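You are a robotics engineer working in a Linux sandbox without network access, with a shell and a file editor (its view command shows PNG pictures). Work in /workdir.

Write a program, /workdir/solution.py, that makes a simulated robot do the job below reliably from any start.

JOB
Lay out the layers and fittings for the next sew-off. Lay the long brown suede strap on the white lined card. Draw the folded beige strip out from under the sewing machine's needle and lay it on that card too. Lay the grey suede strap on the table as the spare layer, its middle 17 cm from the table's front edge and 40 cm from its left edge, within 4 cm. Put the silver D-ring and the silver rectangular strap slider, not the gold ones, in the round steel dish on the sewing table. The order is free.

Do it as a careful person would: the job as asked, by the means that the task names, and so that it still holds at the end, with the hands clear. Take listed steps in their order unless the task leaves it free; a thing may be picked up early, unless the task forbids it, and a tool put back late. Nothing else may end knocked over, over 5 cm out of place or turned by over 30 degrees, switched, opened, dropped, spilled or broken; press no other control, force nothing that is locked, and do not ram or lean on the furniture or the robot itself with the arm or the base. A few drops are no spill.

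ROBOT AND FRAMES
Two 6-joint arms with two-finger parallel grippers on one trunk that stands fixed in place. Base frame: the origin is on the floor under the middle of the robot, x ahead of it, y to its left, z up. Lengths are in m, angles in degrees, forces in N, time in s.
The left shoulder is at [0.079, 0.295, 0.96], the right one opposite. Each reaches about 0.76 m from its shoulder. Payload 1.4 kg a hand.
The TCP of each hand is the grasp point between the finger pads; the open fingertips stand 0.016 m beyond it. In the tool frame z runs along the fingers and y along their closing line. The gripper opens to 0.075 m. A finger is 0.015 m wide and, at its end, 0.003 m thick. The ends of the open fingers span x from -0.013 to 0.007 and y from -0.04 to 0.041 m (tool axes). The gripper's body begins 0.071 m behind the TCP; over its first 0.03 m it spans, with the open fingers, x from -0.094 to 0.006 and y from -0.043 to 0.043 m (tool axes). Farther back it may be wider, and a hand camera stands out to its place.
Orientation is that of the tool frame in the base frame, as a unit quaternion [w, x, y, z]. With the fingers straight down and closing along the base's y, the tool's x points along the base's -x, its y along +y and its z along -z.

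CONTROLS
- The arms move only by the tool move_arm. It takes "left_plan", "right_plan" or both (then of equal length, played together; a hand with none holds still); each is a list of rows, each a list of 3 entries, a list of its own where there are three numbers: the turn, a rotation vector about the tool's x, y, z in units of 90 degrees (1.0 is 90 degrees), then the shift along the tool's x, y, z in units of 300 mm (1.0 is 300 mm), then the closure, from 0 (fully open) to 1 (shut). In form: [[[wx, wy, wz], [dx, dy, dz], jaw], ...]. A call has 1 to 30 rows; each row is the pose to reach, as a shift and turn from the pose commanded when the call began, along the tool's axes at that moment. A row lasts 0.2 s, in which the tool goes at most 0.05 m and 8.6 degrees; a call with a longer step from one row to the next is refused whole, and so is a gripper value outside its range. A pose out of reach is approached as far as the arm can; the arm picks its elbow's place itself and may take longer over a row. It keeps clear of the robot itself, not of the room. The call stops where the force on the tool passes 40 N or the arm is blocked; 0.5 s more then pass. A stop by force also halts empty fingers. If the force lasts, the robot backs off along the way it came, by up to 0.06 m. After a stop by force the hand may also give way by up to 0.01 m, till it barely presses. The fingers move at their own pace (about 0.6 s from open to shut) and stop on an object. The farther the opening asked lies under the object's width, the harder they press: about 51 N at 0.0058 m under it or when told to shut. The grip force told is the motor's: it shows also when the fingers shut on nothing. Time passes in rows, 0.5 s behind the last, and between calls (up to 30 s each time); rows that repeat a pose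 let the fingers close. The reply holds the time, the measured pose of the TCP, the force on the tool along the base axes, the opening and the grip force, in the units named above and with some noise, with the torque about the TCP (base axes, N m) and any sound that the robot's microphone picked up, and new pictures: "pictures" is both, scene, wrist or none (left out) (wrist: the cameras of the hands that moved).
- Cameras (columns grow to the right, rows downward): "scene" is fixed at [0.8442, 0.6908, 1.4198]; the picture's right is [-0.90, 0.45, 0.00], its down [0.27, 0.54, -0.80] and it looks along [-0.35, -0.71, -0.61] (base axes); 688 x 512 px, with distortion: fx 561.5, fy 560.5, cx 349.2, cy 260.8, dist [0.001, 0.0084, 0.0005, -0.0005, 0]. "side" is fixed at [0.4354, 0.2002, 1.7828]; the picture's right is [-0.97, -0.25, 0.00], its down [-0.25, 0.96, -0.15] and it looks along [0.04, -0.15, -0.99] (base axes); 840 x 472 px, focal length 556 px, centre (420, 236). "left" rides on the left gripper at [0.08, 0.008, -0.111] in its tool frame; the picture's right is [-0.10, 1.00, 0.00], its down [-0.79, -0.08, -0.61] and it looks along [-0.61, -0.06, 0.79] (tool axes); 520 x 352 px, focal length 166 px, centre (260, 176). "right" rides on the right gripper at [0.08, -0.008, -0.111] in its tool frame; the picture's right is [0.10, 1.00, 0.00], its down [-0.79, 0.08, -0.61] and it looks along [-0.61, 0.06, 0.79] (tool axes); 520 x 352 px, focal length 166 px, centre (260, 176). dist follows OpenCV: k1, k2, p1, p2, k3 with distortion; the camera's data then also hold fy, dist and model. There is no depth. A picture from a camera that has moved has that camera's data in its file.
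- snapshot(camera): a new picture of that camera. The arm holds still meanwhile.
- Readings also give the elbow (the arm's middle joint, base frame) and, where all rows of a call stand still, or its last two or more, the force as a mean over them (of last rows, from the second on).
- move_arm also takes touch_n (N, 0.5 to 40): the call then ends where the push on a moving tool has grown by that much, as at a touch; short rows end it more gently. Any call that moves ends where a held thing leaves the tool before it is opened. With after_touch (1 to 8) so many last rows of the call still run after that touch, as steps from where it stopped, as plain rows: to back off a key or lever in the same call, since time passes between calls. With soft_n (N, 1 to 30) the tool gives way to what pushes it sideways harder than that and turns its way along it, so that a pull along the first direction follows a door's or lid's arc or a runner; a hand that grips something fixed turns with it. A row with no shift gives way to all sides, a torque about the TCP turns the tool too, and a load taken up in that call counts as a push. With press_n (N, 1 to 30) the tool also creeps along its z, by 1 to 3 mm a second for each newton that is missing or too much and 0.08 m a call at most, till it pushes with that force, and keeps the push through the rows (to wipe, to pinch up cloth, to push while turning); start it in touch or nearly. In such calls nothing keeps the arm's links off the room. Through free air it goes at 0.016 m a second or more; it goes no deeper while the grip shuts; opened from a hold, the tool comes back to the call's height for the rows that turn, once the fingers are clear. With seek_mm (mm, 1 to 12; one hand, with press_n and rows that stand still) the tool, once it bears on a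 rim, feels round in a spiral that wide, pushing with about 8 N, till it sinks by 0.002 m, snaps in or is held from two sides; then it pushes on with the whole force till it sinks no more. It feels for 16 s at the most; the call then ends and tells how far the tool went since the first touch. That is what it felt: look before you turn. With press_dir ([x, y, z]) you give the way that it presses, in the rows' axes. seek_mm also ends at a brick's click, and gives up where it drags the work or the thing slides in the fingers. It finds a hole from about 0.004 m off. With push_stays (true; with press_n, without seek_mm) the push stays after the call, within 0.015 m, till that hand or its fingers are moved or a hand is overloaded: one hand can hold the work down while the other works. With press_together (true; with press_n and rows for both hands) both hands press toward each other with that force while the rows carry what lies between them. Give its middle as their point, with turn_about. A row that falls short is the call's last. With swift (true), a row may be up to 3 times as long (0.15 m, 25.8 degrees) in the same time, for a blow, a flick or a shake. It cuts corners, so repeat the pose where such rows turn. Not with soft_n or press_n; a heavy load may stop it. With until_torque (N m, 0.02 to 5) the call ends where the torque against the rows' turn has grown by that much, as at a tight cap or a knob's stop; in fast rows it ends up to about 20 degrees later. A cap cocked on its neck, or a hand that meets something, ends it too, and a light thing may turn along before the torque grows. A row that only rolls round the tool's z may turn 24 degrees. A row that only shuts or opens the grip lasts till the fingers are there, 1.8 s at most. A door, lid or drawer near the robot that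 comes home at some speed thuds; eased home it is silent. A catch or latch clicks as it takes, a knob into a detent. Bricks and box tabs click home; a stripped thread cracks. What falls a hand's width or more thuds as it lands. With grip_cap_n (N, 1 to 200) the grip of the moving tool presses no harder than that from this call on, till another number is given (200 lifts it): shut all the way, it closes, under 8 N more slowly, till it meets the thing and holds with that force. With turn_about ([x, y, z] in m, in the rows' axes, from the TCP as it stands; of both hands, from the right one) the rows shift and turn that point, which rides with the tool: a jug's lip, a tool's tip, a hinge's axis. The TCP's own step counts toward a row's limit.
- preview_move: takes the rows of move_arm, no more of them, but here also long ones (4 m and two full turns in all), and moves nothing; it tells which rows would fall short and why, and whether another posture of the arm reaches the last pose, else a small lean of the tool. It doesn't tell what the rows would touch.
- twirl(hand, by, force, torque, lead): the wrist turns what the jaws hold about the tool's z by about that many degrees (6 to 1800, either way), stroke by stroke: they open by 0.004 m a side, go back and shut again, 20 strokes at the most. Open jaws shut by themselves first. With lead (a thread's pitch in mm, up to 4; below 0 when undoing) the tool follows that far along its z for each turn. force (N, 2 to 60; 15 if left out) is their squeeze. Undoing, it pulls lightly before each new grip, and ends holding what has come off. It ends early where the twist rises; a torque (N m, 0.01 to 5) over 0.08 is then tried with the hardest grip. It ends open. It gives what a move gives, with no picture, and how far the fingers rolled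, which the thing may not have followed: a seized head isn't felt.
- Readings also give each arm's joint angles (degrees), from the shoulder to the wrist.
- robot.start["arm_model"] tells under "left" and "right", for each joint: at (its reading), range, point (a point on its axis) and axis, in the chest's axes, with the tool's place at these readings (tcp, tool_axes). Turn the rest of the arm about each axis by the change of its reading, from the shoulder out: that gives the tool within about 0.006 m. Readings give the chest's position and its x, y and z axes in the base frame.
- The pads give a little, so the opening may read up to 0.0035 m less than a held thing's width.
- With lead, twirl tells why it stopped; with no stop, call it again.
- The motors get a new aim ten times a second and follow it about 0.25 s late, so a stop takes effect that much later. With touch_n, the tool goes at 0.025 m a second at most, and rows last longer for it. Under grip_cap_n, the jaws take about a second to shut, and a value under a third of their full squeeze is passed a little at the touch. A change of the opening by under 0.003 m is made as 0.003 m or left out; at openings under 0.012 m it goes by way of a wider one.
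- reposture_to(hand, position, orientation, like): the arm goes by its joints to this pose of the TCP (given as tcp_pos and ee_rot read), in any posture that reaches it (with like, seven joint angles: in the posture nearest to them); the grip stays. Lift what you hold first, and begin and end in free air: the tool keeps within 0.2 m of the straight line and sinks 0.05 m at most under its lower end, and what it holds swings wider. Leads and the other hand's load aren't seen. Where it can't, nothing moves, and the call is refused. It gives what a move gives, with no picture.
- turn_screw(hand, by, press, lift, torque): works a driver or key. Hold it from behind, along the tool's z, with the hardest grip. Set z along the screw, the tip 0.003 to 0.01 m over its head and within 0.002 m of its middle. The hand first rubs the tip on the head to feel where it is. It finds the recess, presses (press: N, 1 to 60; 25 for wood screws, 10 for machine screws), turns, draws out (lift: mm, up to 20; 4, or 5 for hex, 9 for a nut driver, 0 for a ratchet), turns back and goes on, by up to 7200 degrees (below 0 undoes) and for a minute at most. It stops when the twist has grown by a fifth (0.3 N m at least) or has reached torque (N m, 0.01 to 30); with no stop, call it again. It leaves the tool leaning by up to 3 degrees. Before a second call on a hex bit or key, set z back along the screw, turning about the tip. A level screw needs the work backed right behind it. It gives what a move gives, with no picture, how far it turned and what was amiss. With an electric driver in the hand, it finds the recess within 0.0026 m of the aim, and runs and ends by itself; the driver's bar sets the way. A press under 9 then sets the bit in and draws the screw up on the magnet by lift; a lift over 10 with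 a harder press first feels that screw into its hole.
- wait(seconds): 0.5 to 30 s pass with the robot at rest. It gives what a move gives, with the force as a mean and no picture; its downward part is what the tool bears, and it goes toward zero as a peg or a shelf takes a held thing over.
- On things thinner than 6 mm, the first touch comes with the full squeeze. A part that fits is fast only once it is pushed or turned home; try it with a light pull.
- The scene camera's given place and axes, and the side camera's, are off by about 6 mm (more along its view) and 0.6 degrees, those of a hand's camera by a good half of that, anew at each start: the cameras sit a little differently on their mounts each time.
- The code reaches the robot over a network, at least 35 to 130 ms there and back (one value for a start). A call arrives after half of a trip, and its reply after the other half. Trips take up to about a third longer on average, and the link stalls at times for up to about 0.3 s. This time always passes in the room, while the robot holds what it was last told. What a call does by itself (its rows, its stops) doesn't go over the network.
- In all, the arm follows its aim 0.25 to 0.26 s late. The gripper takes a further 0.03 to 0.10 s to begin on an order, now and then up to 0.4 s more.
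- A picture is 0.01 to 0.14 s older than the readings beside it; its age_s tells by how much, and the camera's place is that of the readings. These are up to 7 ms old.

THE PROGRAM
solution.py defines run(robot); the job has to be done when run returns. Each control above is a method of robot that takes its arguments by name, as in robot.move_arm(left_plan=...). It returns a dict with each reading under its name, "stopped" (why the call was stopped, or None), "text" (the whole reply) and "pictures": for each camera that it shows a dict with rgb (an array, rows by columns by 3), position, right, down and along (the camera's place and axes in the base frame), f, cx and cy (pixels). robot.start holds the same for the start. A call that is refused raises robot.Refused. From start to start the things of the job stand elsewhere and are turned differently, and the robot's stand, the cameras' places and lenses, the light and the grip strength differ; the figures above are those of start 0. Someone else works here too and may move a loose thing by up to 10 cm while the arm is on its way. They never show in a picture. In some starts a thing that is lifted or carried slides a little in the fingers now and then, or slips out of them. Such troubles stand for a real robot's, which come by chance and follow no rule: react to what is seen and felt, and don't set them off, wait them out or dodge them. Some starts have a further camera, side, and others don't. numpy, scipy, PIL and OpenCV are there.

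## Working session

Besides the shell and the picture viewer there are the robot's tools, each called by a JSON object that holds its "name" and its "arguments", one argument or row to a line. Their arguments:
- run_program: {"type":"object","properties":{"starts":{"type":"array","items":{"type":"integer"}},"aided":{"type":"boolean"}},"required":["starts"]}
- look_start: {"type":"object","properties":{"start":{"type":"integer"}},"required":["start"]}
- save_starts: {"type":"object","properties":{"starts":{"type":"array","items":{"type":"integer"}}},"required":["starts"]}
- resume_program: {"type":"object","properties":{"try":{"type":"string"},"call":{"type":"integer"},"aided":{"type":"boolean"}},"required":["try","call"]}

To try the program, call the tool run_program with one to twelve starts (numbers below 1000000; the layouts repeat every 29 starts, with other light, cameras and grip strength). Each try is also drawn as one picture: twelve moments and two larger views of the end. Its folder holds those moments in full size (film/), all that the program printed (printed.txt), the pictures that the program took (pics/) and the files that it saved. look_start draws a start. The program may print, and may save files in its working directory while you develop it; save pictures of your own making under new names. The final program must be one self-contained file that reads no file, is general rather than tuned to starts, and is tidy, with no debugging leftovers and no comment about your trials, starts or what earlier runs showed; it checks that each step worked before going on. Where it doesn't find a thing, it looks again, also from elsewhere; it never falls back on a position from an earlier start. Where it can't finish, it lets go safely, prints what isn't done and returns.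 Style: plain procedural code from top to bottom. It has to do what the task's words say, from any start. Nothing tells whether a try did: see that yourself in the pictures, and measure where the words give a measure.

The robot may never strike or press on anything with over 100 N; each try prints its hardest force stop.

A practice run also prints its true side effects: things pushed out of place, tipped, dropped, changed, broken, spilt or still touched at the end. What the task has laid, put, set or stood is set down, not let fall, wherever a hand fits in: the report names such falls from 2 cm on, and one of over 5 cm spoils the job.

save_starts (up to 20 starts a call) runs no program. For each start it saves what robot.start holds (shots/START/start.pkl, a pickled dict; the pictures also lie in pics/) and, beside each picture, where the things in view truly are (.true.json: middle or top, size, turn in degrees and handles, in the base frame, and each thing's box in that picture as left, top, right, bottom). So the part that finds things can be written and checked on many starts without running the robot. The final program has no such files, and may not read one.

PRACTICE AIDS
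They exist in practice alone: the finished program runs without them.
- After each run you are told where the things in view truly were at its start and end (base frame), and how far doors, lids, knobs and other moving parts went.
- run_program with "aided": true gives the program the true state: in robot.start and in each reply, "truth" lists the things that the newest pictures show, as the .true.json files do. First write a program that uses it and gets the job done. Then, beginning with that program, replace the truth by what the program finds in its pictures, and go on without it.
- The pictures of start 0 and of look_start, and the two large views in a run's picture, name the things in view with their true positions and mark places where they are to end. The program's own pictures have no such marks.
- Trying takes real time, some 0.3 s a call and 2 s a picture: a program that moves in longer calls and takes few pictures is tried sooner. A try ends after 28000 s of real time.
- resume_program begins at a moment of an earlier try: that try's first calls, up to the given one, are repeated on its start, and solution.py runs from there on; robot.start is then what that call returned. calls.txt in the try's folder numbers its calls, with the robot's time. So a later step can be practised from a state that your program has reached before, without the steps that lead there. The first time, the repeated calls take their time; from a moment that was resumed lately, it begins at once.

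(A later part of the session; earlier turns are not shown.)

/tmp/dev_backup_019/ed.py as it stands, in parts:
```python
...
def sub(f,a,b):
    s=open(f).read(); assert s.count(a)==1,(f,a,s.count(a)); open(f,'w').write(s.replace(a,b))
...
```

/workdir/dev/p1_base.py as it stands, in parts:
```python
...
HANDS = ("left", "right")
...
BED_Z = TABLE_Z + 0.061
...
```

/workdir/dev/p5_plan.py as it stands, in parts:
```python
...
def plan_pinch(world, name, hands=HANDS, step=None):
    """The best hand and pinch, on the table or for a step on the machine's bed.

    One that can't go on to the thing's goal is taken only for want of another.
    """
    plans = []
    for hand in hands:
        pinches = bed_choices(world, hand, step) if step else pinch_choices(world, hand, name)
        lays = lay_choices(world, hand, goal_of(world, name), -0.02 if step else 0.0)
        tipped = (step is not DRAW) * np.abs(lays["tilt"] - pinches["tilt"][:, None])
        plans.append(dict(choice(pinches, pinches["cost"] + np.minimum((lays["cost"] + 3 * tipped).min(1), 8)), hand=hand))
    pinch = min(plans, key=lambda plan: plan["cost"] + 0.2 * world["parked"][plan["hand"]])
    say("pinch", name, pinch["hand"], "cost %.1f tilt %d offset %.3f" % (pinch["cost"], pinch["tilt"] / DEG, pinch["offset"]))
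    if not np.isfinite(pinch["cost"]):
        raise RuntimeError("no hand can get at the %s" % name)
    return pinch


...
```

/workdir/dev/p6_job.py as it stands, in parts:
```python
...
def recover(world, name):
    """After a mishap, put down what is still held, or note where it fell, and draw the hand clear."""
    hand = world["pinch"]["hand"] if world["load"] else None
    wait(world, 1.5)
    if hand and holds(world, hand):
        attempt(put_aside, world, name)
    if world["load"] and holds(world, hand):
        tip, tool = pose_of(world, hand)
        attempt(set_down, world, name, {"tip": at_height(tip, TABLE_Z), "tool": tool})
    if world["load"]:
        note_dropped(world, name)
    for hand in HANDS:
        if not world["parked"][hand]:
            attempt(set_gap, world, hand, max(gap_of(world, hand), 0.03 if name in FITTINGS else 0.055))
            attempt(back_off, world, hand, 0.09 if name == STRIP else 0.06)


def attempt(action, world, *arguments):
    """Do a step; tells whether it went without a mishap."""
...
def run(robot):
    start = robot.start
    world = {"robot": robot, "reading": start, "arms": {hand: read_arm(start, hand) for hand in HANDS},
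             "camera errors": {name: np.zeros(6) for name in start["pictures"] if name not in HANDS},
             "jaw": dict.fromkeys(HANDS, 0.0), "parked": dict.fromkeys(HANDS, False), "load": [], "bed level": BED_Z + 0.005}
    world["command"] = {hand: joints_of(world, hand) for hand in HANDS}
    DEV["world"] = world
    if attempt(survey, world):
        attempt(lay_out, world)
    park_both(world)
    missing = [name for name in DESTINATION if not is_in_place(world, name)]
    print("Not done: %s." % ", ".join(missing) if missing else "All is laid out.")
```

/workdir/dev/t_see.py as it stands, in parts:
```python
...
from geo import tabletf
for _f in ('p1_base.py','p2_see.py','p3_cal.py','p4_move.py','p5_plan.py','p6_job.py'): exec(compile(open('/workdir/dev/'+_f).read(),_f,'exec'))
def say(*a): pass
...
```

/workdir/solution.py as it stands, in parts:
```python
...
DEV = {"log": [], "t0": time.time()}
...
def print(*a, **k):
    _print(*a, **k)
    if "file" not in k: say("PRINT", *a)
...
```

{"name": "run_program", "arguments": {
  "starts": [250,251,252,254,255,256,268],
  "aided": true
}}

```text
start 250: the program ran to its end; ended at 337 s after 226 calls; force stops 0; side effects: none; picture: runs/042_start250/film.png
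truly, at the start (base frame, m): suede strap middle [0.5, 0.26, 0.761], its own corners [[0.424, 0.277, 0.763], [0.427, 0.232, 0.761], [0.576, 0.243, 0.761], [0.573, 0.288, 0.763]], 100% lying open; job card middle [0.414, 0.092, 0.76], turned 20.0 degrees; folded suede strip middle [0.752, 0.0, 0.83], its own corners [[0.807, 0.019, 0.859], [0.807, -0.019, 0.859], [0.805, -0.019, 0.861], [0.805, 0.018, 0.861]], 45% lying open; suede strap middle [0.481, 0.449, 0.761], its own corners [[0.408, 0.477, 0.763], [0.404, 0.432, 0.761], [0.553, 0.42, 0.761], [0.557, 0.465, 0.763]], 100% lying open; sewing table front top [0.46, -0.1, 0.76], turned -90.0 degrees; D-ring middle [0.453, -0.029, 0.762], turned 77.0 degrees; fittings dish middle [0.427, -0.22, 0.781], turned 51.0 degrees; strap slider middle [0.567, -0.022, 0.762], turned -155.0 degrees; zigzag slider middle [0.701, -0.1, 1.001], slid to 0.0 (shut 0.0, open 0.036)
truly, at the end (base frame, m): suede strap middle [0.425, 0.071, 0.768], its own corners [[0.349, 0.058, 0.762], [0.369, 0.018, 0.761], [0.501, 0.085, 0.767], [0.481, 0.124, 0.769]], 100% lying open; job card middle [0.418, 0.09, 0.76], turned 22.0 degrees; folded suede strip middle [0.414, 0.096, 0.774], its own corners [[0.457, 0.137, 0.798], [0.468, 0.103, 0.809], [0.466, 0.105, 0.808], [0.454, 0.139, 0.798]], 44% lying open; suede strap middle [0.495, 0.267, 0.767], its own corners [[0.421, 0.291, 0.762], [0.42, 0.246, 0.761], [0.568, 0.242, 0.77], [0.57, 0.287, 0.77]], 98% lying open; sewing table front top [0.46, -0.1, 0.76], turned -90.0 degrees; D-ring middle [0.423, -0.192, 0.776], turned 72.0 degrees; fittings dish middle [0.427, -0.22, 0.781], turned 51.0 degrees; strap slider middle [0.427, -0.239, 0.776], turned -139.0 degrees; suede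 brush middle [0.65, -0.6, 0.776], turned -10.0 degrees
truly, parts that move: zigzag slider slides from 0 (shut) to 36 (open) mm: 0 at the start, 0 to 0 on the way, 0 at the end; slide plate slides from 0 (shut) to 50 (open) mm: 0 at the start, 0 to 0 on the way, 0 at the end; leather clip jaw turns from 0 (shut) to 28 (open) degrees: -0 at the start, -0 to -0 on the way, -0 at the end; thread tension dial turns from 0 (shut) to 240 (open) degrees: -0 at the start, -0 to -0 on the way, 0 at the end; presser foot slides from 0 (shut) to 12 (open) mm: 11.4 at the start, 11.4 to 11.7 on the way, 11.7 at the end; presser foot lever turns from 0 (shut) to 85 (open) degrees: 81.1 at the start, 81.1 to 83.3 on the way, 83.1 at the end; presser foot thumb screw turns from 0 (shut) to 90 (open) degrees: 0 at the start, 0 to 0 on the way, 0 at the end; foot pressure knob turns from 0 (shut) to 180 (open) degrees: 90 at the start, 90 to 90 on the way, 90 at the end
All is laid out.

start 251: the program ran to its end; ended at 376 s after 237 calls; force stops 0; side effects: none; picture: runs/042_start251/film.png
truly, at the start (base frame, m): suede strap middle [0.5, 0.26, 0.761], its own corners [[0.424, 0.277, 0.763], [0.427, 0.232, 0.761], [0.576, 0.243, 0.761], [0.573, 0.288, 0.763]], 100% lying open; job card middle [0.431, -0.098, 0.76], turned -12.0 degrees; folded suede strip middle [0.752, 0.0, 0.83], its own corners [[0.807, 0.019, 0.859], [0.807, -0.019, 0.859], [0.805, -0.019, 0.861], [0.805, 0.018, 0.861]], 45% lying open; suede strap middle [0.481, 0.449, 0.761], its own corners [[0.408, 0.477, 0.763], [0.404, 0.432, 0.761], [0.553, 0.42, 0.761], [0.557, 0.465, 0.763]], 100% lying open; sewing table front top [0.46, -0.1, 0.76], turned -90.0 degrees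; D-ring middle [0.374, -0.196, 0.762], turned -59.0 degrees; fittings dish middle [0.477, -0.305, 0.781], turned 88.0 degrees; strap slider middle [0.541, -0.182, 0.762], turned -5.0 degrees; stitch length dial middle [0.702, -0.222, 0.972], turned to 200.0 degrees (shut 0.0, open 250.0); zigzag slider middle [0.701, -0.1, 1.001], slid to 0.0 (shut 0.0, open 0.036); reverse button middle [0.705, -0.222, 0.917], slid to -0.0 (shut 0.0, open 0.007); drop feed knob middle [0.693, -0.205, 0.832], turned to 0.0 degrees (shut 0.0, open 90.0); thread tension dial middle [0.71, -0.038, 0.926], turned to -0.0 degrees (shut 0.0, open 240.0); bobbin winder latch middle [0.729, -0.224, 1.051], slid to 0.0 (shut 0.0, open 0.008)
truly, at the end (base frame, m): suede strap middle [0.432, -0.117, 0.765], its own corners [[0.363, -0.079, 0.764], [0.354, -0.123, 0.761], [0.5, -0.154, 0.764], [0.509, -0.11, 0.768]], 100% lying open; job card middle [0.435, -0.098, 0.76], turned -12.0 degrees; folded suede strip middle [0.439, -0.086, 0.778], its own corners [[0.5, -0.074, 0.791], [0.494, -0.111, 0.799], [0.49, -0.106, 0.817], [0.497, -0.07, 0.808]], 46% lying open; suede strap middle [0.499, 0.263, 0.765], its own corners [[0.424, 0.286, 0.763], [0.424, 0.241, 0.762], [0.573, 0.24, 0.767], [0.574, 0.285, 0.766]], 100% lying open; sewing table front top [0.46, -0.1, 0.76], turned -90.0 degrees; D-ring middle [0.474, -0.275, 0.776], turned 78.0 degrees; fittings dish middle [0.477, -0.305, 0.781], turned 88.0 degrees; strap slider middle [0.474, -0.321, 0.776], turned 0.0 degrees; suede brush middle [0.65, -0.6, 0.776], turned -10.0 degrees
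truly, parts that move: stitch length dial turns from 0 (shut) to 250 (open) degrees: 200 at the start, 200 to 200 on the way, 200 at the end; zigzag slider slides from 0 (shut) to 36 (open) mm: 0 at the start, 0 to 0 on the way, 0 at the end; reverse button slides from 0 (shut) to 7 (open) mm: -0 at the start, -0 to -0 on the way, -0 at the end; drop feed knob turns from 0 (shut) to 90 (open) degrees: 0 at the start, 0 to 0 on the way, 0 at the end; thread tension dial turns from 0 (shut) to 240 (open) degrees: -0 at the start, -0 to -0 on the way, 0 at the end; bobbin winder latch slides from 0 (shut) to 8 (open) mm: 0 at the start, 0 to 0 on the way, 0 at the end; slide plate slides from 0 (shut) to 50 (open) mm: 0 at the start, 0 to 0 on the way, 0 at the end; leather clip jaw turns from 0 (shut) to 28 (open) degrees: -0 at the start, -0 to -0 on the way, -0 at the end
All is laid out.

start 252: the program ran to its end; ended at 340 s after 225 calls; force stops 0; side effects: none; picture: runs/042_start252/film.png
truly, at the start (base frame, m): suede strap middle [0.45, 0.21, 0.761], its own corners [[0.374, 0.227, 0.763], [0.377, 0.182, 0.761], [0.526, 0.193, 0.761], [0.523, 0.238, 0.763]], 100% lying open; job card middle [0.423, 0.059, 0.76], turned 35.0 degrees; folded suede strip middle [0.702, -0.05, 0.83], its own corners [[0.757, -0.031, 0.859], [0.757, -0.069, 0.859], [0.755, -0.069, 0.861], [0.755, -0.032, 0.861]], 45% lying open; suede strap middle [0.431, 0.399, 0.761], its own corners [[0.358, 0.427, 0.763], [0.354, 0.382, 0.761], [0.503, 0.37, 0.761], [0.507, 0.415, 0.763]], 100% lying open; sewing table front top [0.41, -0.15, 0.76], turned -90.0 degrees; D-ring middle [0.323, -0.094, 0.762], turned 63.0 degrees; fittings dish middle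 [0.436, -0.348, 0.781], turned 51.0 degrees; strap slider middle [0.532, -0.094, 0.762], turned -118.0 degrees; stitch length dial middle [0.652, -0.272, 0.972], turned to 200.0 degrees (shut 0.0, open 250.0); zigzag slider middle [0.651, -0.15, 1.001], slid to 0.0 (shut 0.0, open 0.036); reverse button middle [0.655, -0.272, 0.917], slid to -0.0 (shut 0.0, open 0.007); power switch middle [0.655, -0.282, 0.882], slid to 0.02 (shut 0.0, open 0.02); drop feed knob middle [0.643, -0.255, 0.832], turned to 0.0 degrees (shut 0.0, open 90.0); bobbin winder latch middle [0.679, -0.274, 1.051], slid to 0.0 (shut 0.0, open 0.008); thread tension dial middle [0.66, -0.088, 0.926], turned to -0.0 degrees (shut 0.0, open 240.0); hand wheel middle [0.7, -0.343, 0.99], turned to -0.0 degrees (shut 0.0, open 360.0)
truly, at the end (base frame, m): suede strap middle [0.439, 0.04, 0.767], its own corners [[0.369, 0.007, 0.762], [0.399, -0.026, 0.761], [0.509, 0.073, 0.766], [0.479, 0.106, 0.768]], 100% lying open; job card middle [0.425, 0.059, 0.76], turned 34.0 degrees; folded suede strip middle [0.419, 0.065, 0.774], its own corners [[0.453, 0.12, 0.786], [0.475, 0.091, 0.795], [0.475, 0.092, 0.797], [0.452, 0.121, 0.788]], 45% lying open; suede strap middle [0.448, 0.216, 0.765], its own corners [[0.373, 0.238, 0.762], [0.373, 0.193, 0.762], [0.522, 0.194, 0.767], [0.522, 0.239, 0.766]], 100% lying open; sewing table front top [0.41, -0.15, 0.76], turned -90.0 degrees; D-ring middle [0.434, -0.325, 0.776], turned 60.0 degrees; fittings dish middle [0.436, -0.348, 0.781], turned 51.0 degrees; strap slider middle [0.434, -0.368, 0.776], turned -119.0 degrees; stitch length dial middle [0.652, -0.272, 0.972], turned to 200.0 degrees (shut 0.0, open 250.0); reverse button middle [0.655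, -0.272, 0.917], slid to -0.0 (shut 0.0, open 0.007); hand wheel middle [0.7, -0.343, 0.99], turned to -0.1 degrees (shut 0.0, open 360.0); power switch middle [0.655, -0.282, 0.882], slid to 0.02 (shut 0.0, open 0.02); suede brush middle [0.6, -0.65, 0.776], turned -10.0 degrees; speed pedal middle [0.658, -0.51, 0.793], turned to -0.0 degrees (shut 0.0, open 10.0); bobbin winder latch middle [0.679, -0.274, 1.051], slid to 0.0 (shut 0.0, open 0.008); foot control middle [0.66, -0.51, 0.771], turned -90.0 degrees
truly, parts that move: stitch length dial turns from 0 (shut) to 250 (open) degrees: 200 at the start, 200 to 200 on the way, 200 at the end; zigzag slider slides from 0 (shut) to 36 (open) mm: 0 at the start, 0 to 0 on the way, 0 at the end; reverse button slides from 0 (shut) to 7 (open) mm: -0 at the start, -0 to -0 on the way, -0 at the end; power switch slides from 0 (shut) to 20 (open) mm: 20 at the start, 20 to 20 on the way, 20 at the end; drop feed knob turns from 0 (shut) to 90 (open) degrees: 0 at the start, 0 to 0 on the way, 0 at the end; bobbin winder latch slides from 0 (shut) to 8 (open) mm: 0 at the start, 0 to 0 on the way, 0 at the end; thread tension dial turns from 0 (shut) to 240 (open) degrees: -0 at the start, -0 to -0 on the way, 0 at the end; hand wheel turns from 0 (shut) to 360 (open) degrees: -0 at the start, -0.1 to -0 on the way, -0.1 at the end
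All is laid out.

start 254: the program ran to its end; ended at 365 s after 239 calls; force stops 0; side effects: none; picture: runs/042_start254/film.png
truly, at the start (base frame, m): suede strap middle [0.5, 0.21, 0.761], its own corners [[0.424, 0.227, 0.763], [0.427, 0.182, 0.761], [0.576, 0.193, 0.761], [0.573, 0.238, 0.763]], 100% lying open; job card middle [0.542, 0.077, 0.76], turned 78.0 degrees; folded suede strip middle [0.752, -0.05, 0.83], its own corners [[0.807, -0.031, 0.859], [0.807, -0.069, 0.859], [0.805, -0.069, 0.861], [0.805, -0.032, 0.861]], 45% lying open; suede strap middle [0.481, 0.399, 0.761], its own corners [[0.408, 0.427, 0.763], [0.404, 0.382, 0.761], [0.553, 0.37, 0.761], [0.557, 0.415, 0.763]], 100% lying open; sewing table front top [0.46, -0.15, 0.76], turned -90.0 degrees; D-ring middle [0.412, -0.009, 0.762], turned 66.0 degrees; fittings dish middle [0.491, -0.399, 0.781], turned -167.0 degrees; strap slider middle [0.575, -0.25, 0.762], turned 24.0 degrees; zigzag slider middle [0.701, -0.15, 1.001], slid to 0.0 (shut 0.0, open 0.036); stitch length dial middle [0.702, -0.272, 0.972], turned to 200.0 degrees (shut 0.0, open 250.0); thread tension dial middle [0.71, -0.088, 0.926], turned to -0.0 degrees (shut 0.0, open 240.0); reverse button middle [0.705, -0.272, 0.917], slid to -0.0 (shut 0.0, open 0.007); drop feed knob middle [0.693, -0.255, 0.832], turned to 0.0 degrees (shut 0.0, open 90.0); power switch middle [0.705, -0.282, 0.882], slid to 0.02 (shut 0.0, open 0.02)
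truly, at the end (base frame, m): suede strap middle [0.557, 0.075, 0.767], its own corners [[0.521, 0.006, 0.761], [0.565, -0.002, 0.761], [0.592, 0.144, 0.767], [0.549, 0.152, 0.77]], 100% lying open; job card middle [0.542, 0.077, 0.76], turned 78.0 degrees; folded suede strip middle [0.524, 0.08, 0.776], its own corners [[0.512, 0.143, 0.788], [0.548, 0.138, 0.796], [0.545, 0.136, 0.807], [0.509, 0.141, 0.799]], 46% lying open; suede strap middle [0.499, 0.216, 0.764], its own corners [[0.425, 0.239, 0.763], [0.424, 0.194, 0.764], [0.573, 0.193, 0.766], [0.574, 0.238, 0.765]], 100% lying open; sewing table front top [0.46, -0.15, 0.76], turned -90.0 degrees; D-ring middle [0.482, -0.372, 0.776], turned 67.0 degrees; fittings dish middle [0.491, -0.399, 0.781], turned -167.0 degrees; strap slider middle [0.486, -0.417, 0.776], turned 19.0 degrees; stitch length dial middle [0.702, -0.272, 0.972], turned to 200.0 degrees (shut 0.0, open 250.0)
truly, parts that move: zigzag slider slides from 0 (shut) to 36 (open) mm: 0 at the start, 0 to 0 on the way, 0 at the end; stitch length dial turns from 0 (shut) to 250 (open) degrees: 200 at the start, 200 to 200 on the way, 200 at the end; thread tension dial turns from 0 (shut) to 240 (open) degrees: -0 at the start, -0 to -0 on the way, 0 at the end; reverse button slides from 0 (shut) to 7 (open) mm: -0 at the start, -0 to -0 on the way, -0 at the end; drop feed knob turns from 0 (shut) to 90 (open) degrees: 0 at the start, 0 to 0 on the way, 0 at the end; power switch slides from 0 (shut) to 20 (open) mm: 20 at the start, 20 to 20 on the way, 20 at the end; leather clip jaw turns from 0 (shut) to 28 (open) degrees: -0 at the start, -0 to -0 on the way, -0 at the end; slide plate slides from 0 (shut) to 50 (open) mm: 0 at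 the start, 0 to 0 on the way, 0 at the end
All is laid out.

start 255: the program ran to its end; ended at 348 s after 228 calls; force stops 0; side effects: none; picture: runs/042_start255/film.png
truly, at the start (base frame, m): suede strap middle [0.5, 0.26, 0.761], its own corners [[0.424, 0.277, 0.763], [0.427, 0.232, 0.761], [0.576, 0.243, 0.761], [0.573, 0.288, 0.763]], 100% lying open; job card middle [0.456, 0.129, 0.76], turned -20.0 degrees; folded suede strip middle [0.752, 0.0, 0.83], its own corners [[0.807, 0.019, 0.859], [0.807, -0.019, 0.859], [0.805, -0.019, 0.861], [0.805, 0.018, 0.861]], 45% lying open; suede strap middle [0.481, 0.449, 0.761], its own corners [[0.408, 0.477, 0.763], [0.404, 0.432, 0.761], [0.553, 0.42, 0.761], [0.557, 0.465, 0.763]], 100% lying open; sewing table front top [0.46, -0.1, 0.76], turned -90.0 degrees; D-ring middle [0.555, 0.102, 0.762], turned -165.0 degrees; fittings dish middle [0.459, -0.104, 0.781], turned -45.0 degrees; strap slider middle [0.472, 0.04, 0.762], turned 115.0 degrees; zigzag slider middle [0.701, -0.1, 1.001], slid to 0.0 (shut 0.0, open 0.036); doubled suede offcut middle [0.673, 0.275, 0.762], its own corners [[0.729, 0.302, 0.761], [0.733, 0.258, 0.761], [0.724, 0.259, 0.762], [0.719, 0.303, 0.762]], 55% lying open
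truly, at the end (base frame, m): suede strap middle [0.451, 0.105, 0.767], its own corners [[0.38, 0.136, 0.763], [0.374, 0.092, 0.761], [0.522, 0.075, 0.765], [0.527, 0.119, 0.768]], 100% lying open; job card middle [0.459, 0.127, 0.76], turned -19.0 degrees; folded suede strip middle [0.465, 0.142, 0.776], its own corners [[0.521, 0.145, 0.801], [0.508, 0.111, 0.808], [0.509, 0.117, 0.816], [0.522, 0.151, 0.807]], 44% lying open; suede strap middle [0.498, 0.26, 0.766], its own corners [[0.423, 0.282, 0.761], [0.424, 0.237, 0.761], [0.572, 0.238, 0.77], [0.572, 0.282, 0.768]], 100% lying open; sewing table front top [0.46, -0.1, 0.76], turned -90.0 degrees; D-ring middle [0.464, -0.081, 0.776], turned 142.0 degrees; fittings dish middle [0.459, -0.104, 0.781], turned -45.0 degrees; strap slider middle [0.465, -0.125, 0.776], turned 110.0 degrees; suede brush middle [0.65, -0.6, 0.776], turned -10.0 degrees
truly, parts that move: zigzag slider slides from 0 (shut) to 36 (open) mm: 0 at the start, 0 to 0 on the way, 0 at the end; slide plate slides from 0 (shut) to 50 (open) mm: 0 at the start, 0 to 0 on the way, 0 at the end; leather clip jaw turns from 0 (shut) to 28 (open) degrees: -0 at the start, -0 to -0 on the way, -0 at the end; thread tension dial turns from 0 (shut) to 240 (open) degrees: -0 at the start, -0 to -0 on the way, 0 at the end; presser foot thumb screw turns from 0 (shut) to 90 (open) degrees: 0 at the start, 0 to 0 on the way, 0 at the end; presser foot slides from 0 (shut) to 12 (open) mm: 11.4 at the start, 11.4 to 11.7 on the way, 11.7 at the end; thread take-up lever turns from -25 (shut) to 60 (open) degrees: 0 at the start, 0 to 0.1 on the way, 0.1 at the end; needle bar slides from -24 (shut) to 10 (open) mm: -0 at the start, -0 to -0 on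 the way, -0 at the end
All is laid out.

start 256: the program ran to its end; ended at 343 s after 234 calls; force stops 0; side effects: none; picture: runs/042_start256/film.png
truly, at the start (base frame, m): suede strap middle [0.55, 0.21, 0.761], its own corners [[0.474, 0.227, 0.763], [0.477, 0.182, 0.761], [0.626, 0.193, 0.761], [0.623, 0.238, 0.763]], 100% lying open; job card middle [0.509, 0.089, 0.76], turned 158.0 degrees; folded suede strip middle [0.802, -0.05, 0.83], its own corners [[0.857, -0.031, 0.859], [0.857, -0.069, 0.859], [0.855, -0.069, 0.861], [0.855, -0.032, 0.861]], 45% lying open; suede strap middle [0.531, 0.399, 0.761], its own corners [[0.458, 0.427, 0.763], [0.454, 0.382, 0.761], [0.603, 0.37, 0.761], [0.607, 0.415, 0.763]], 100% lying open; sewing table front top [0.51, -0.15, 0.76], turned -90.0 degrees; D-ring middle [0.406, -0.15, 0.762], turned 93.0 degrees; fittings dish middle [0.539, -0.303, 0.781], turned -146.0 degrees; strap slider middle [0.526, -0.056, 0.762], turned 17.0 degrees; zigzag slider middle [0.751, -0.15, 1.001], slid to 0.0 (shut 0.0, open 0.036)
truly, at the end (base frame, m): suede strap middle [0.501, 0.076, 0.767], its own corners [[0.442, 0.126, 0.762], [0.424, 0.085, 0.761], [0.562, 0.027, 0.766], [0.578, 0.069, 0.77]], 99% lying open; job card middle [0.511, 0.09, 0.76], turned 158.0 degrees; folded suede strip middle [0.521, 0.108, 0.774], its own corners [[0.579, 0.117, 0.797], [0.573, 0.08, 0.797], [0.569, 0.077, 0.805], [0.576, 0.114, 0.807]], 44% lying open; suede strap middle [0.547, 0.212, 0.767], its own corners [[0.473, 0.235, 0.761], [0.473, 0.19, 0.761], [0.621, 0.189, 0.771], [0.622, 0.234, 0.77]], 100% lying open; sewing table front top [0.51, -0.15, 0.76], turned -90.0 degrees; D-ring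 middle [0.534, -0.281, 0.776], turned 76.0 degrees; fittings dish middle [0.539, -0.303, 0.781], turned -146.0 degrees; strap slider middle [0.539, -0.326, 0.776], turned 20.0 degrees
truly, parts that move: zigzag slider slides from 0 (shut) to 36 (open) mm: 0 at the start, 0 to 0 on the way, 0 at the end; leather clip jaw turns from 0 (shut) to 28 (open) degrees: -0 at the start, -0 to -0 on the way, -0 at the end; slide plate slides from 0 (shut) to 50 (open) mm: 0 at the start, 0 to 0 on the way, 0 at the end; thread tension dial turns from 0 (shut) to 240 (open) degrees: -0 at the start, -0 to -0 on the way, 0 at the end; presser foot slides from 0 (shut) to 12 (open) mm: 11.4 at the start, 11.4 to 11.7 on the way, 11.7 at the end; foot pressure knob turns from 0 (shut) to 180 (open) degrees: 90 at the start, 90 to 90 on the way, 90 at the end; presser foot lever turns from 0 (shut) to 85 (open) degrees: 81.1 at the start, 81.1 to 83.3 on the way, 82.9 at the end; needle bar slides from -24 (shut) to 10 (open) mm: -0 at the start, -0 to -0 on the way, -0 at the end
All is laid out.

start 268: the program ran to its end; ended at 518 s after 308 calls; force stops 0; side effects: none; picture: runs/042_start268/film.png
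truly, at the start (base frame, m): suede strap middle [0.17, 0.467, 0.761], its own corners [[0.104, 0.425, 0.763], [0.138, 0.396, 0.761], [0.236, 0.509, 0.761], [0.201, 0.538, 0.763]], 100% lying open; job card middle [0.26, 0.304, 0.76], turned -73.0 degrees; folded suede strip middle [0.532, 0.462, 0.83], its own corners [[0.557, 0.514, 0.859], [0.584, 0.487, 0.859], [0.583, 0.485, 0.861], [0.556, 0.512, 0.861]], 45% lying open; suede strap middle [0.022, 0.587, 0.761], its own corners [[-0.049, 0.555, 0.763], [-0.02, 0.521, 0.761], [0.094, 0.618, 0.761], [0.065, 0.652, 0.763]], 100% lying open; sewing table front top [0.396, 0.184, 0.76], turned -45.0 degrees; D-ring middle [0.303, 0.142, 0.762], turned -114.0 degrees; fittings dish middle [0.468, 0.028, 0.781], turned 30.0 degrees; strap slider middle [0.398, 0.258, 0.762], turned -62.0 degrees; thread tension dial middle [0.529, 0.405, 0.926], turned to -0.0 degrees (shut 0.0, open 240.0); foot pressure knob middle [0.535, 0.466, 1.054], turned to 90.0 degrees (shut 0.0, open 180.0); needle bar middle [0.531, 0.458, 0.884], slid to -0.0 (shut -0.024, open 0.01); slide plate middle [0.498, 0.49, 0.821], slid to 0.0 (shut 0.0, open 0.05); presser foot thumb screw middle [0.53, 0.477, 0.86], turned to 0.0 degrees (shut 0.0, open 90.0); presser foot middle [0.535, 0.467, 0.863], slid to 0.0114 (shut 0.0, open 0.012); doubled suede offcut middle [0.346, 0.557, 0.762], its own corners [[0.344, 0.624, 0.761], [0.384, 0.612, 0.761], [0.385, 0.604, 0.762], [0.345, 0.617, 0.762]], 55% lying open; zigzag slider middle [0.566, 0.354, 1.001], slid to 0.0 (shut 0.0, open 0.036)
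truly, at the end (base frame, m): suede strap middle [0.275, 0.309, 0.768], its own corners [[0.275, 0.386, 0.761], [0.232, 0.373, 0.761], [0.276, 0.232, 0.767], [0.318, 0.244, 0.771]], 96% lying open; job card middle [0.26, 0.304, 0.76], turned -73.0 degrees; folded suede strip middle [0.237, 0.291, 0.772], its own corners [[0.274, 0.242, 0.792], [0.238, 0.23, 0.792], [0.236, 0.231, 0.801], [0.271, 0.241, 0.799]], 48% lying open; suede strap middle [0.163, 0.468, 0.767], its own corners [[0.096, 0.431, 0.762], [0.128, 0.4, 0.761], [0.231, 0.506, 0.77], [0.2, 0.537, 0.77]], 97% lying open; sewing table front top [0.396, 0.184, 0.76], turned -45.0 degrees; D-ring middle [0.449, 0.04, 0.776], turned -168.0 degrees; fittings dish middle [0.468, 0.028, 0.781], turned 31.0 degrees; strap slider middle [0.48, 0.013, 0.776], turned -29.0 degrees; foot pressure knob middle [0.535, 0.466, 1.054], turned to 90.0 degrees (shut 0.0, open 180.0); thread tension dial middle [0.529, 0.405, 0.926], turned to 0.0 degrees (shut 0.0, open 240.0); needle bar middle [0.531, 0.458, 0.884], slid to -0.0 (shut -0.024, open 0.01); doubled suede offcut middle [0.346, 0.557, 0.762], its own corners [[0.344, 0.624, 0.761], [0.384, 0.612, 0.761], [0.385, 0.604, 0.762], [0.345, 0.617, 0.762]], 55% lying open; slide plate middle [0.498, 0.49, 0.821], slid to 0.0 (shut 0.0, open 0.05); presser foot thumb screw middle [0.53, 0.477, 0.86], turned to 0.0 degrees (shut 0.0, open 90.0); presser foot middle [0.535, 0.467, 0.863], slid to 0.0117 (shut 0.0, open 0.012); doubled suede offcut middle [0.282, 0.6, 0.762], its own corners [[0.301, 0.658, 0.761], [0.336, 0.63, 0.761], [0.329, 0.624, 0.762], [0.294, 0.652, 0.762]], 55% lying open
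truly, parts that move: thread tension dial turns from 0 (shut) to 240 (open) degrees: -0 at the start, -0 to -0 on the way, 0 at the end; foot pressure knob turns from 0 (shut) to 180 (open) degrees: 90 at the start, 90 to 90 on the way, 90 at the end; needle bar slides from -24 (shut) to 10 (open) mm: -0 at the start, -0 to -0 on the way, -0 at the end; slide plate slides from 0 (shut) to 50 (open) mm: 0 at the start, 0 to 0 on the way, 0 at the end; presser foot thumb screw turns from 0 (shut) to 90 (open) degrees: 0 at the start, 0 to 0 on the way, 0 at the end; presser foot slides from 0 (shut) to 12 (open) mm: 11.4 at the start, 11.4 to 11.7 on the way, 11.7 at the end; zigzag slider slides from 0 (shut) to 36 (open) mm: 0 at the start, 0 to 0 on the way, 0 at the end; presser foot lever turns from 0 (shut) to 85 (open) degrees: 81.1 at the start, 81.1 to 83.2 on the way, 83 at the end
Mishap: the fingers missed the D-ring.
Mishap: the right arm doesn't get through.
All is laid out.
```

```bash
cd /workdir/dev && grep -c " side " ../runs/042_*/say.txt; grep -h "strip end" ../runs/042_*/say.txt; cut -c1-150 ../runs/042_start268/say.txt | sed -n '/===== D-ring/,/===== brown/p' | head -90; python3 score.py 042; python3 t_skew.py 042
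```

```text
../runs/042_start250/say.txt:0
../runs/042_start251/say.txt:0
../runs/042_start252/say.txt:0
../runs/042_start254/say.txt:0
../runs/042_start255/say.txt:0
../runs/042_start256/say.txt:0
../runs/042_start268/say.txt:0
35 strip end [ 0.6857 -0.0039 -0.0107] 0.8444091383353062 [ 0.364 -0.668]
35 strip end [0.6865 0.0062 0.0108] 0.5885760809027751 [ 0.362 -0.666]
35 strip end [ 0.6421 -0.0605 -0.0068] 0.8910564570133029 [ 0.362 -0.668]
35 strip end [ 0.6866 -0.0488  0.0074] 0.815887129567042 [ 0.364 -0.668]
35 strip end [ 0.6914 -0.0021  0.0014] 0.8239305798676628 [ 0.362 -0.662]
35 strip end [ 0.7328 -0.0543  0.0013] 0.8482831478406792 [ 0.362 -0.664]
36 strip end [0.4817 0.4083 0.7828] 0.8149481867862175 [ 0.358 -0.666]
36 ===== D-ring
36 pinch D-ring right cost 0.0 tilt 5 offset 0.000
39   find right dish (array([0.463, 0.02 , 0.73 ]), 0.35)
40   find scene dish (array([0.236, 0.081, 0.678]), np.float64(0.2))
40   find right D-ring (array([0.299, 0.133, 4.291]), 0.86)
40 pinch D-ring right cost 0.1 tilt 5 offset -0.000
47 touch [0.0015 0.0037 0.0034] 2 0.009
49 gap 0.0 36.1 [0.0024 0.0051 0.0036]
49 PRINT Mishap: the fingers missed the D-ring.
56   find right D-ring (array([0.231, 0.195, 4.369]), 0.94)
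59   find right D-ring (array([0.229, 0.195, 4.841]), 0.43)
62   find right D-ring (array([0.23 , 0.195, 4.369]), 0.95)
62 ===== D-ring
62 pinch D-ring right cost 0.9 tilt 10 offset -0.000
65   find right D-ring (array([0.228, 0.197, 4.369]), 0.94)
65 pinch D-ring right cost 1.1 tilt 10 offset -0.000
65   detour [0.    0.    0.045]
66 SHORT ["right hand out of reach, approached as far as the arm can: row 6 (row 6: the arm would meet the robot's body; short by 0.007 m and 0.0 degr
68   detour [0.   0.   0.05]
69 SHORT ["right hand out of reach, approached as far as the arm can: row 5 (row 5: the arm would meet the robot's body; short by 0.007 m and 0.0 degr
71   detour [0.    0.    0.045]
72 SHORT ["right hand out of reach, approached as far as the arm can: row 4 (row 4: the arm would meet the robot's body; short by 0.008 m and 0.0 degr
74 PRINT Mishap: the right arm doesn't get through.
82   find left D-ring (array([0.231, 0.194, 4.369]), 0.92)
85   find left D-ring (array([0.232, 0.195, 4.448]), 0.94)
88   find left D-ring (array([0.231, 0.195, 4.422]), 0.97)
88 ===== D-ring
88 pinch D-ring left cost 1.1 tilt -10 offset -0.000
91   find left D-ring (array([0.232, 0.194, 4.369]), 0.92)
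91 pinch D-ring left cost 0.8 tilt -5 offset -0.000
99 touch [ 0.0005 -0.0005 -0.0018] 1 0.009
101 gap 0.024 54.2 [-0.0035  0.0008 -0.0021]
103   find scene dish (array([0.463, 0.02 , 0.73 ]), 0.52)
103 lay cost 0.1 tilt -5 heading 10
106   find left dish (array([0.463, 0.02 , 0.73 ]), np.float64(0.74))
117 touch [-0.0005  0.0004  0.0004] 1 0.01
120 release 0.024 [ 0.001  -0.0004  0.0042]
126   find left dish (array([0.463, 0.02 , 0.73 ]), np.float64(0.8))
126   in dish D-ring (array([0.448, 0.036, 3.375]), 0.68)
126 ===== strap slider
126 pinch strap slider left cost 0.0 tilt 5 offset -0.000
129   find left strap slider (array([0.396, 0.252, 2.039]), 0.75)
129 pinch strap slider left cost 0.0 tilt 5 offset -0.000
137 touch [-0.0004  0.0008 -0.003 ] 1 0.008
139 gap 0.0348 54.0 [-0.0005  0.0009 -0.003 ]
141   find scene dish (array([0.463, 0.02 , 0.73 ]), np.float64(0.69))
141 lay cost 0.1 tilt 5 heading 59
144   find left dish (array([0.463, 0.02 , 0.73 ]), np.float64(0.83))
156 touch [ 0.0013 -0.0013 -0.0007] 1 0.014
157 release 0.0348 [-0.0004 -0.0002  0.0021]
163   find left dish (array([0.463, 0.02 , 0.73 ]), np.float64(0.83))
163   in dish strap slider (array([0.479, 0.007, 2.589]), 0.77)
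163 ===== brown strap
042_start250 gre: strip 286,-202 brown -3,-16 card 0/0° | end: strip -1,7 brown -1,-20 card 4/2°
042_start251 gre: strip 295,157 brown 0,-17 card 1/0° | end: strip 1,13 brown 1,-19 card 4/0°
042_start252 gre: strip 166,-249 brown -2,-17 card 0/0° | end: strip -2,8 brown 1,-24 card 2/0°
042_start254 gre: strip -81,-232 brown 0,-15 card 0/0° | end: strip -1,18 brown 1,-15 card 0/0°
042_start255 gre: strip 322,-26 brown -3,-16 card 0/0° | end: strip 1,16 brown 0,-23 card 3/0°
042_start256 gre: strip -324,19 brown 3,14 card 0/0° | end: strip -3,-20 brown 4,17 card 2/0°
042_start268 gre: strip -72,306 brown 0,16 card 0/0° | end: strip 6,-26 brown 0,16 card 0/0°
042t250 l t48>45 touch  -1/0 gap 4.4 rise  13 | before  32,  4 end y 11 | held  32,  1 z  5 end y  9 | laid  31, -1
042t251 r t44>45 touch  -5/0 gap 3.4 rise -14 | before  33, -2 end y -4 | held  40, -6 z 28 end y -5 | laid  38, -5
042t252 l t46>45 touch  -4/0 gap 6.2 rise   0 | before  23, 10 end y 11 | held  31, 13 z  4 end y 17 | laid  30, 11
042t254 r t44>45 touch  -7/0 gap 3.5 rise -14 | before  32,  1 end y -0 | held  32,  2 z 31 end y 12 | laid  30,  0
042t255 l t50>45 touch  -1/0 gap 4.8 rise   9 | before  28, -0 end y  5 | held  28,  1 z  9 end y -1 | laid  29,  2
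042t256 r t51>45 touch  -7/0 gap 5.0 rise   8 | before  38,  8 end y  7 | held  41,  7 z 16 end y  7 | laid  39, 10
042t268 l t40>35 touch  -3/0 gap 4.8 rise  -3 | before  44,  4 end y  5 | held  34, -4 z  8 end y-12 | laid  34, -4
```

```bash
cd /workdir/dev && python3 - <<'E'
from ed import *
sub('p5_plan.py','''    pinch = min(plans, key=lambda plan: plan["cost"] + 0.2 * world["parked"][plan["hand"]])
''','''    pinch = min(plans, key=lambda plan: plan["cost"] + 0.2 * world["parked"][plan["hand"]] + 0.6 * world["mishaps"].count((name, plan["hand"])))
''')
sub('p5_plan.py','''    One that can't go on to the thing's goal is taken only for want of another.
''','''    A pinch that can't go on to the thing's goal, or a hand that has failed at it, is taken only for want of a better one.
''')
sub('p6_job.py','''        if not world["parked"][hand]:
            attempt(set_gap,''','''        if not world["parked"][hand]:
            world["mishaps"].append((name, hand))
            attempt(set_gap,''')
sub('p6_job.py','''"parked": dict.fromkeys(HANDS, False), "load": [], "bed level": BED_Z + 0.005}''','''"parked": dict.fromkeys(HANDS, False),
             "load": [], "mishaps": [], "bed level": BED_Z + 0.005}''')
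E
cat > final.py <<'E'
# builds the clean program: python3 final.py [out]
import re,sys,ast
src=''.join(open('/workdir/dev/'+f).read() for f in ('p1_base.py','p2_see.py','p3_cal.py','p4_move.py','p5_plan.py','p6_job.py'))
src=''.join(l for l in src.splitlines(True) if not re.match(r'\s*(say\(|DEV[\[.])',l)).rstrip()+'\n'
out=sys.argv[1] if sys.argv[1:] else '/workdir/solution.py'
open(out,'w').write(src); tree=ast.parse(src)
loads=[n.id for n in ast.walk(tree) if isinstance(n,ast.Name) and isinstance(n.ctx,ast.Load)]
top=set()
for n in tree.body:
    names=[n.name] if isinstance(n,ast.FunctionDef) else [a.asname or a.name for a in n.names] if isinstance(n,(ast.Import,ast.ImportFrom)) else [m.id for m in ast.walk(n) if isinstance(m,ast.Name) and isinstance(m.ctx,ast.Store)]
    top|=set(names)
    for x in names:
        if x not in loads and x!='run': print('unused',x)
import builtins
for f in tree.body:
    if isinstance(f,ast.FunctionDef):
        st={m.id for m in ast.walk(f) if isinstance(m,ast.Name) and isinstance(m.ctx,ast.Store)}|{m.arg for m in ast.walk(f) if isinstance(m,ast.arg)}|{m.name for m in ast.walk(f) if isinstance(m,(ast.FunctionDef,ast.ExceptHandler)) and m is not f and m.name}
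        ld={m.id for m in ast.walk(f) if isinstance(m,ast.Name) and isinstance(m.ctx,ast.Load)}
        for x in st-ld-{'_'}: print('unused local',f.name,x)
        for x in ld-st-top-set(dir(builtins)): print('UNDEFINED',f.name,x)
        for x in st&top: print('shadows',f.name,x)
L=src.split('\n')
print(len(L),'lines; longest',max(map(len,L)),'; over 130:',sum(len(l)>130 for l in L), '; triple blanks',len(re.findall(r'\n\n\n\n',src)))
E
python3 final.py /tmp/final_try.py; awk 'length>130{print FILENAME": "FNR": "length}' p?_*.py
```

```text
shadows sight_edges nudge
shadows sight_edges search
shadows adjust nudge
shadows calibrate search
shadows note_strip_end find
1428 lines; longest 156 ; over 130: 11 ; triple blanks 0
p2_see.py: 102: 131
p2_see.py: 165: 134
p2_see.py: 188: 132
p2_see.py: 242: 134
p2_see.py: 315: 160
p3_cal.py: 114: 144
p3_cal.py: 138: 133
p4_move.py: 89: 132
p5_plan.py: 53: 135
p5_plan.py: 84: 140
p5_plan.py: 114: 144
p6_job.py: 308: 156
```

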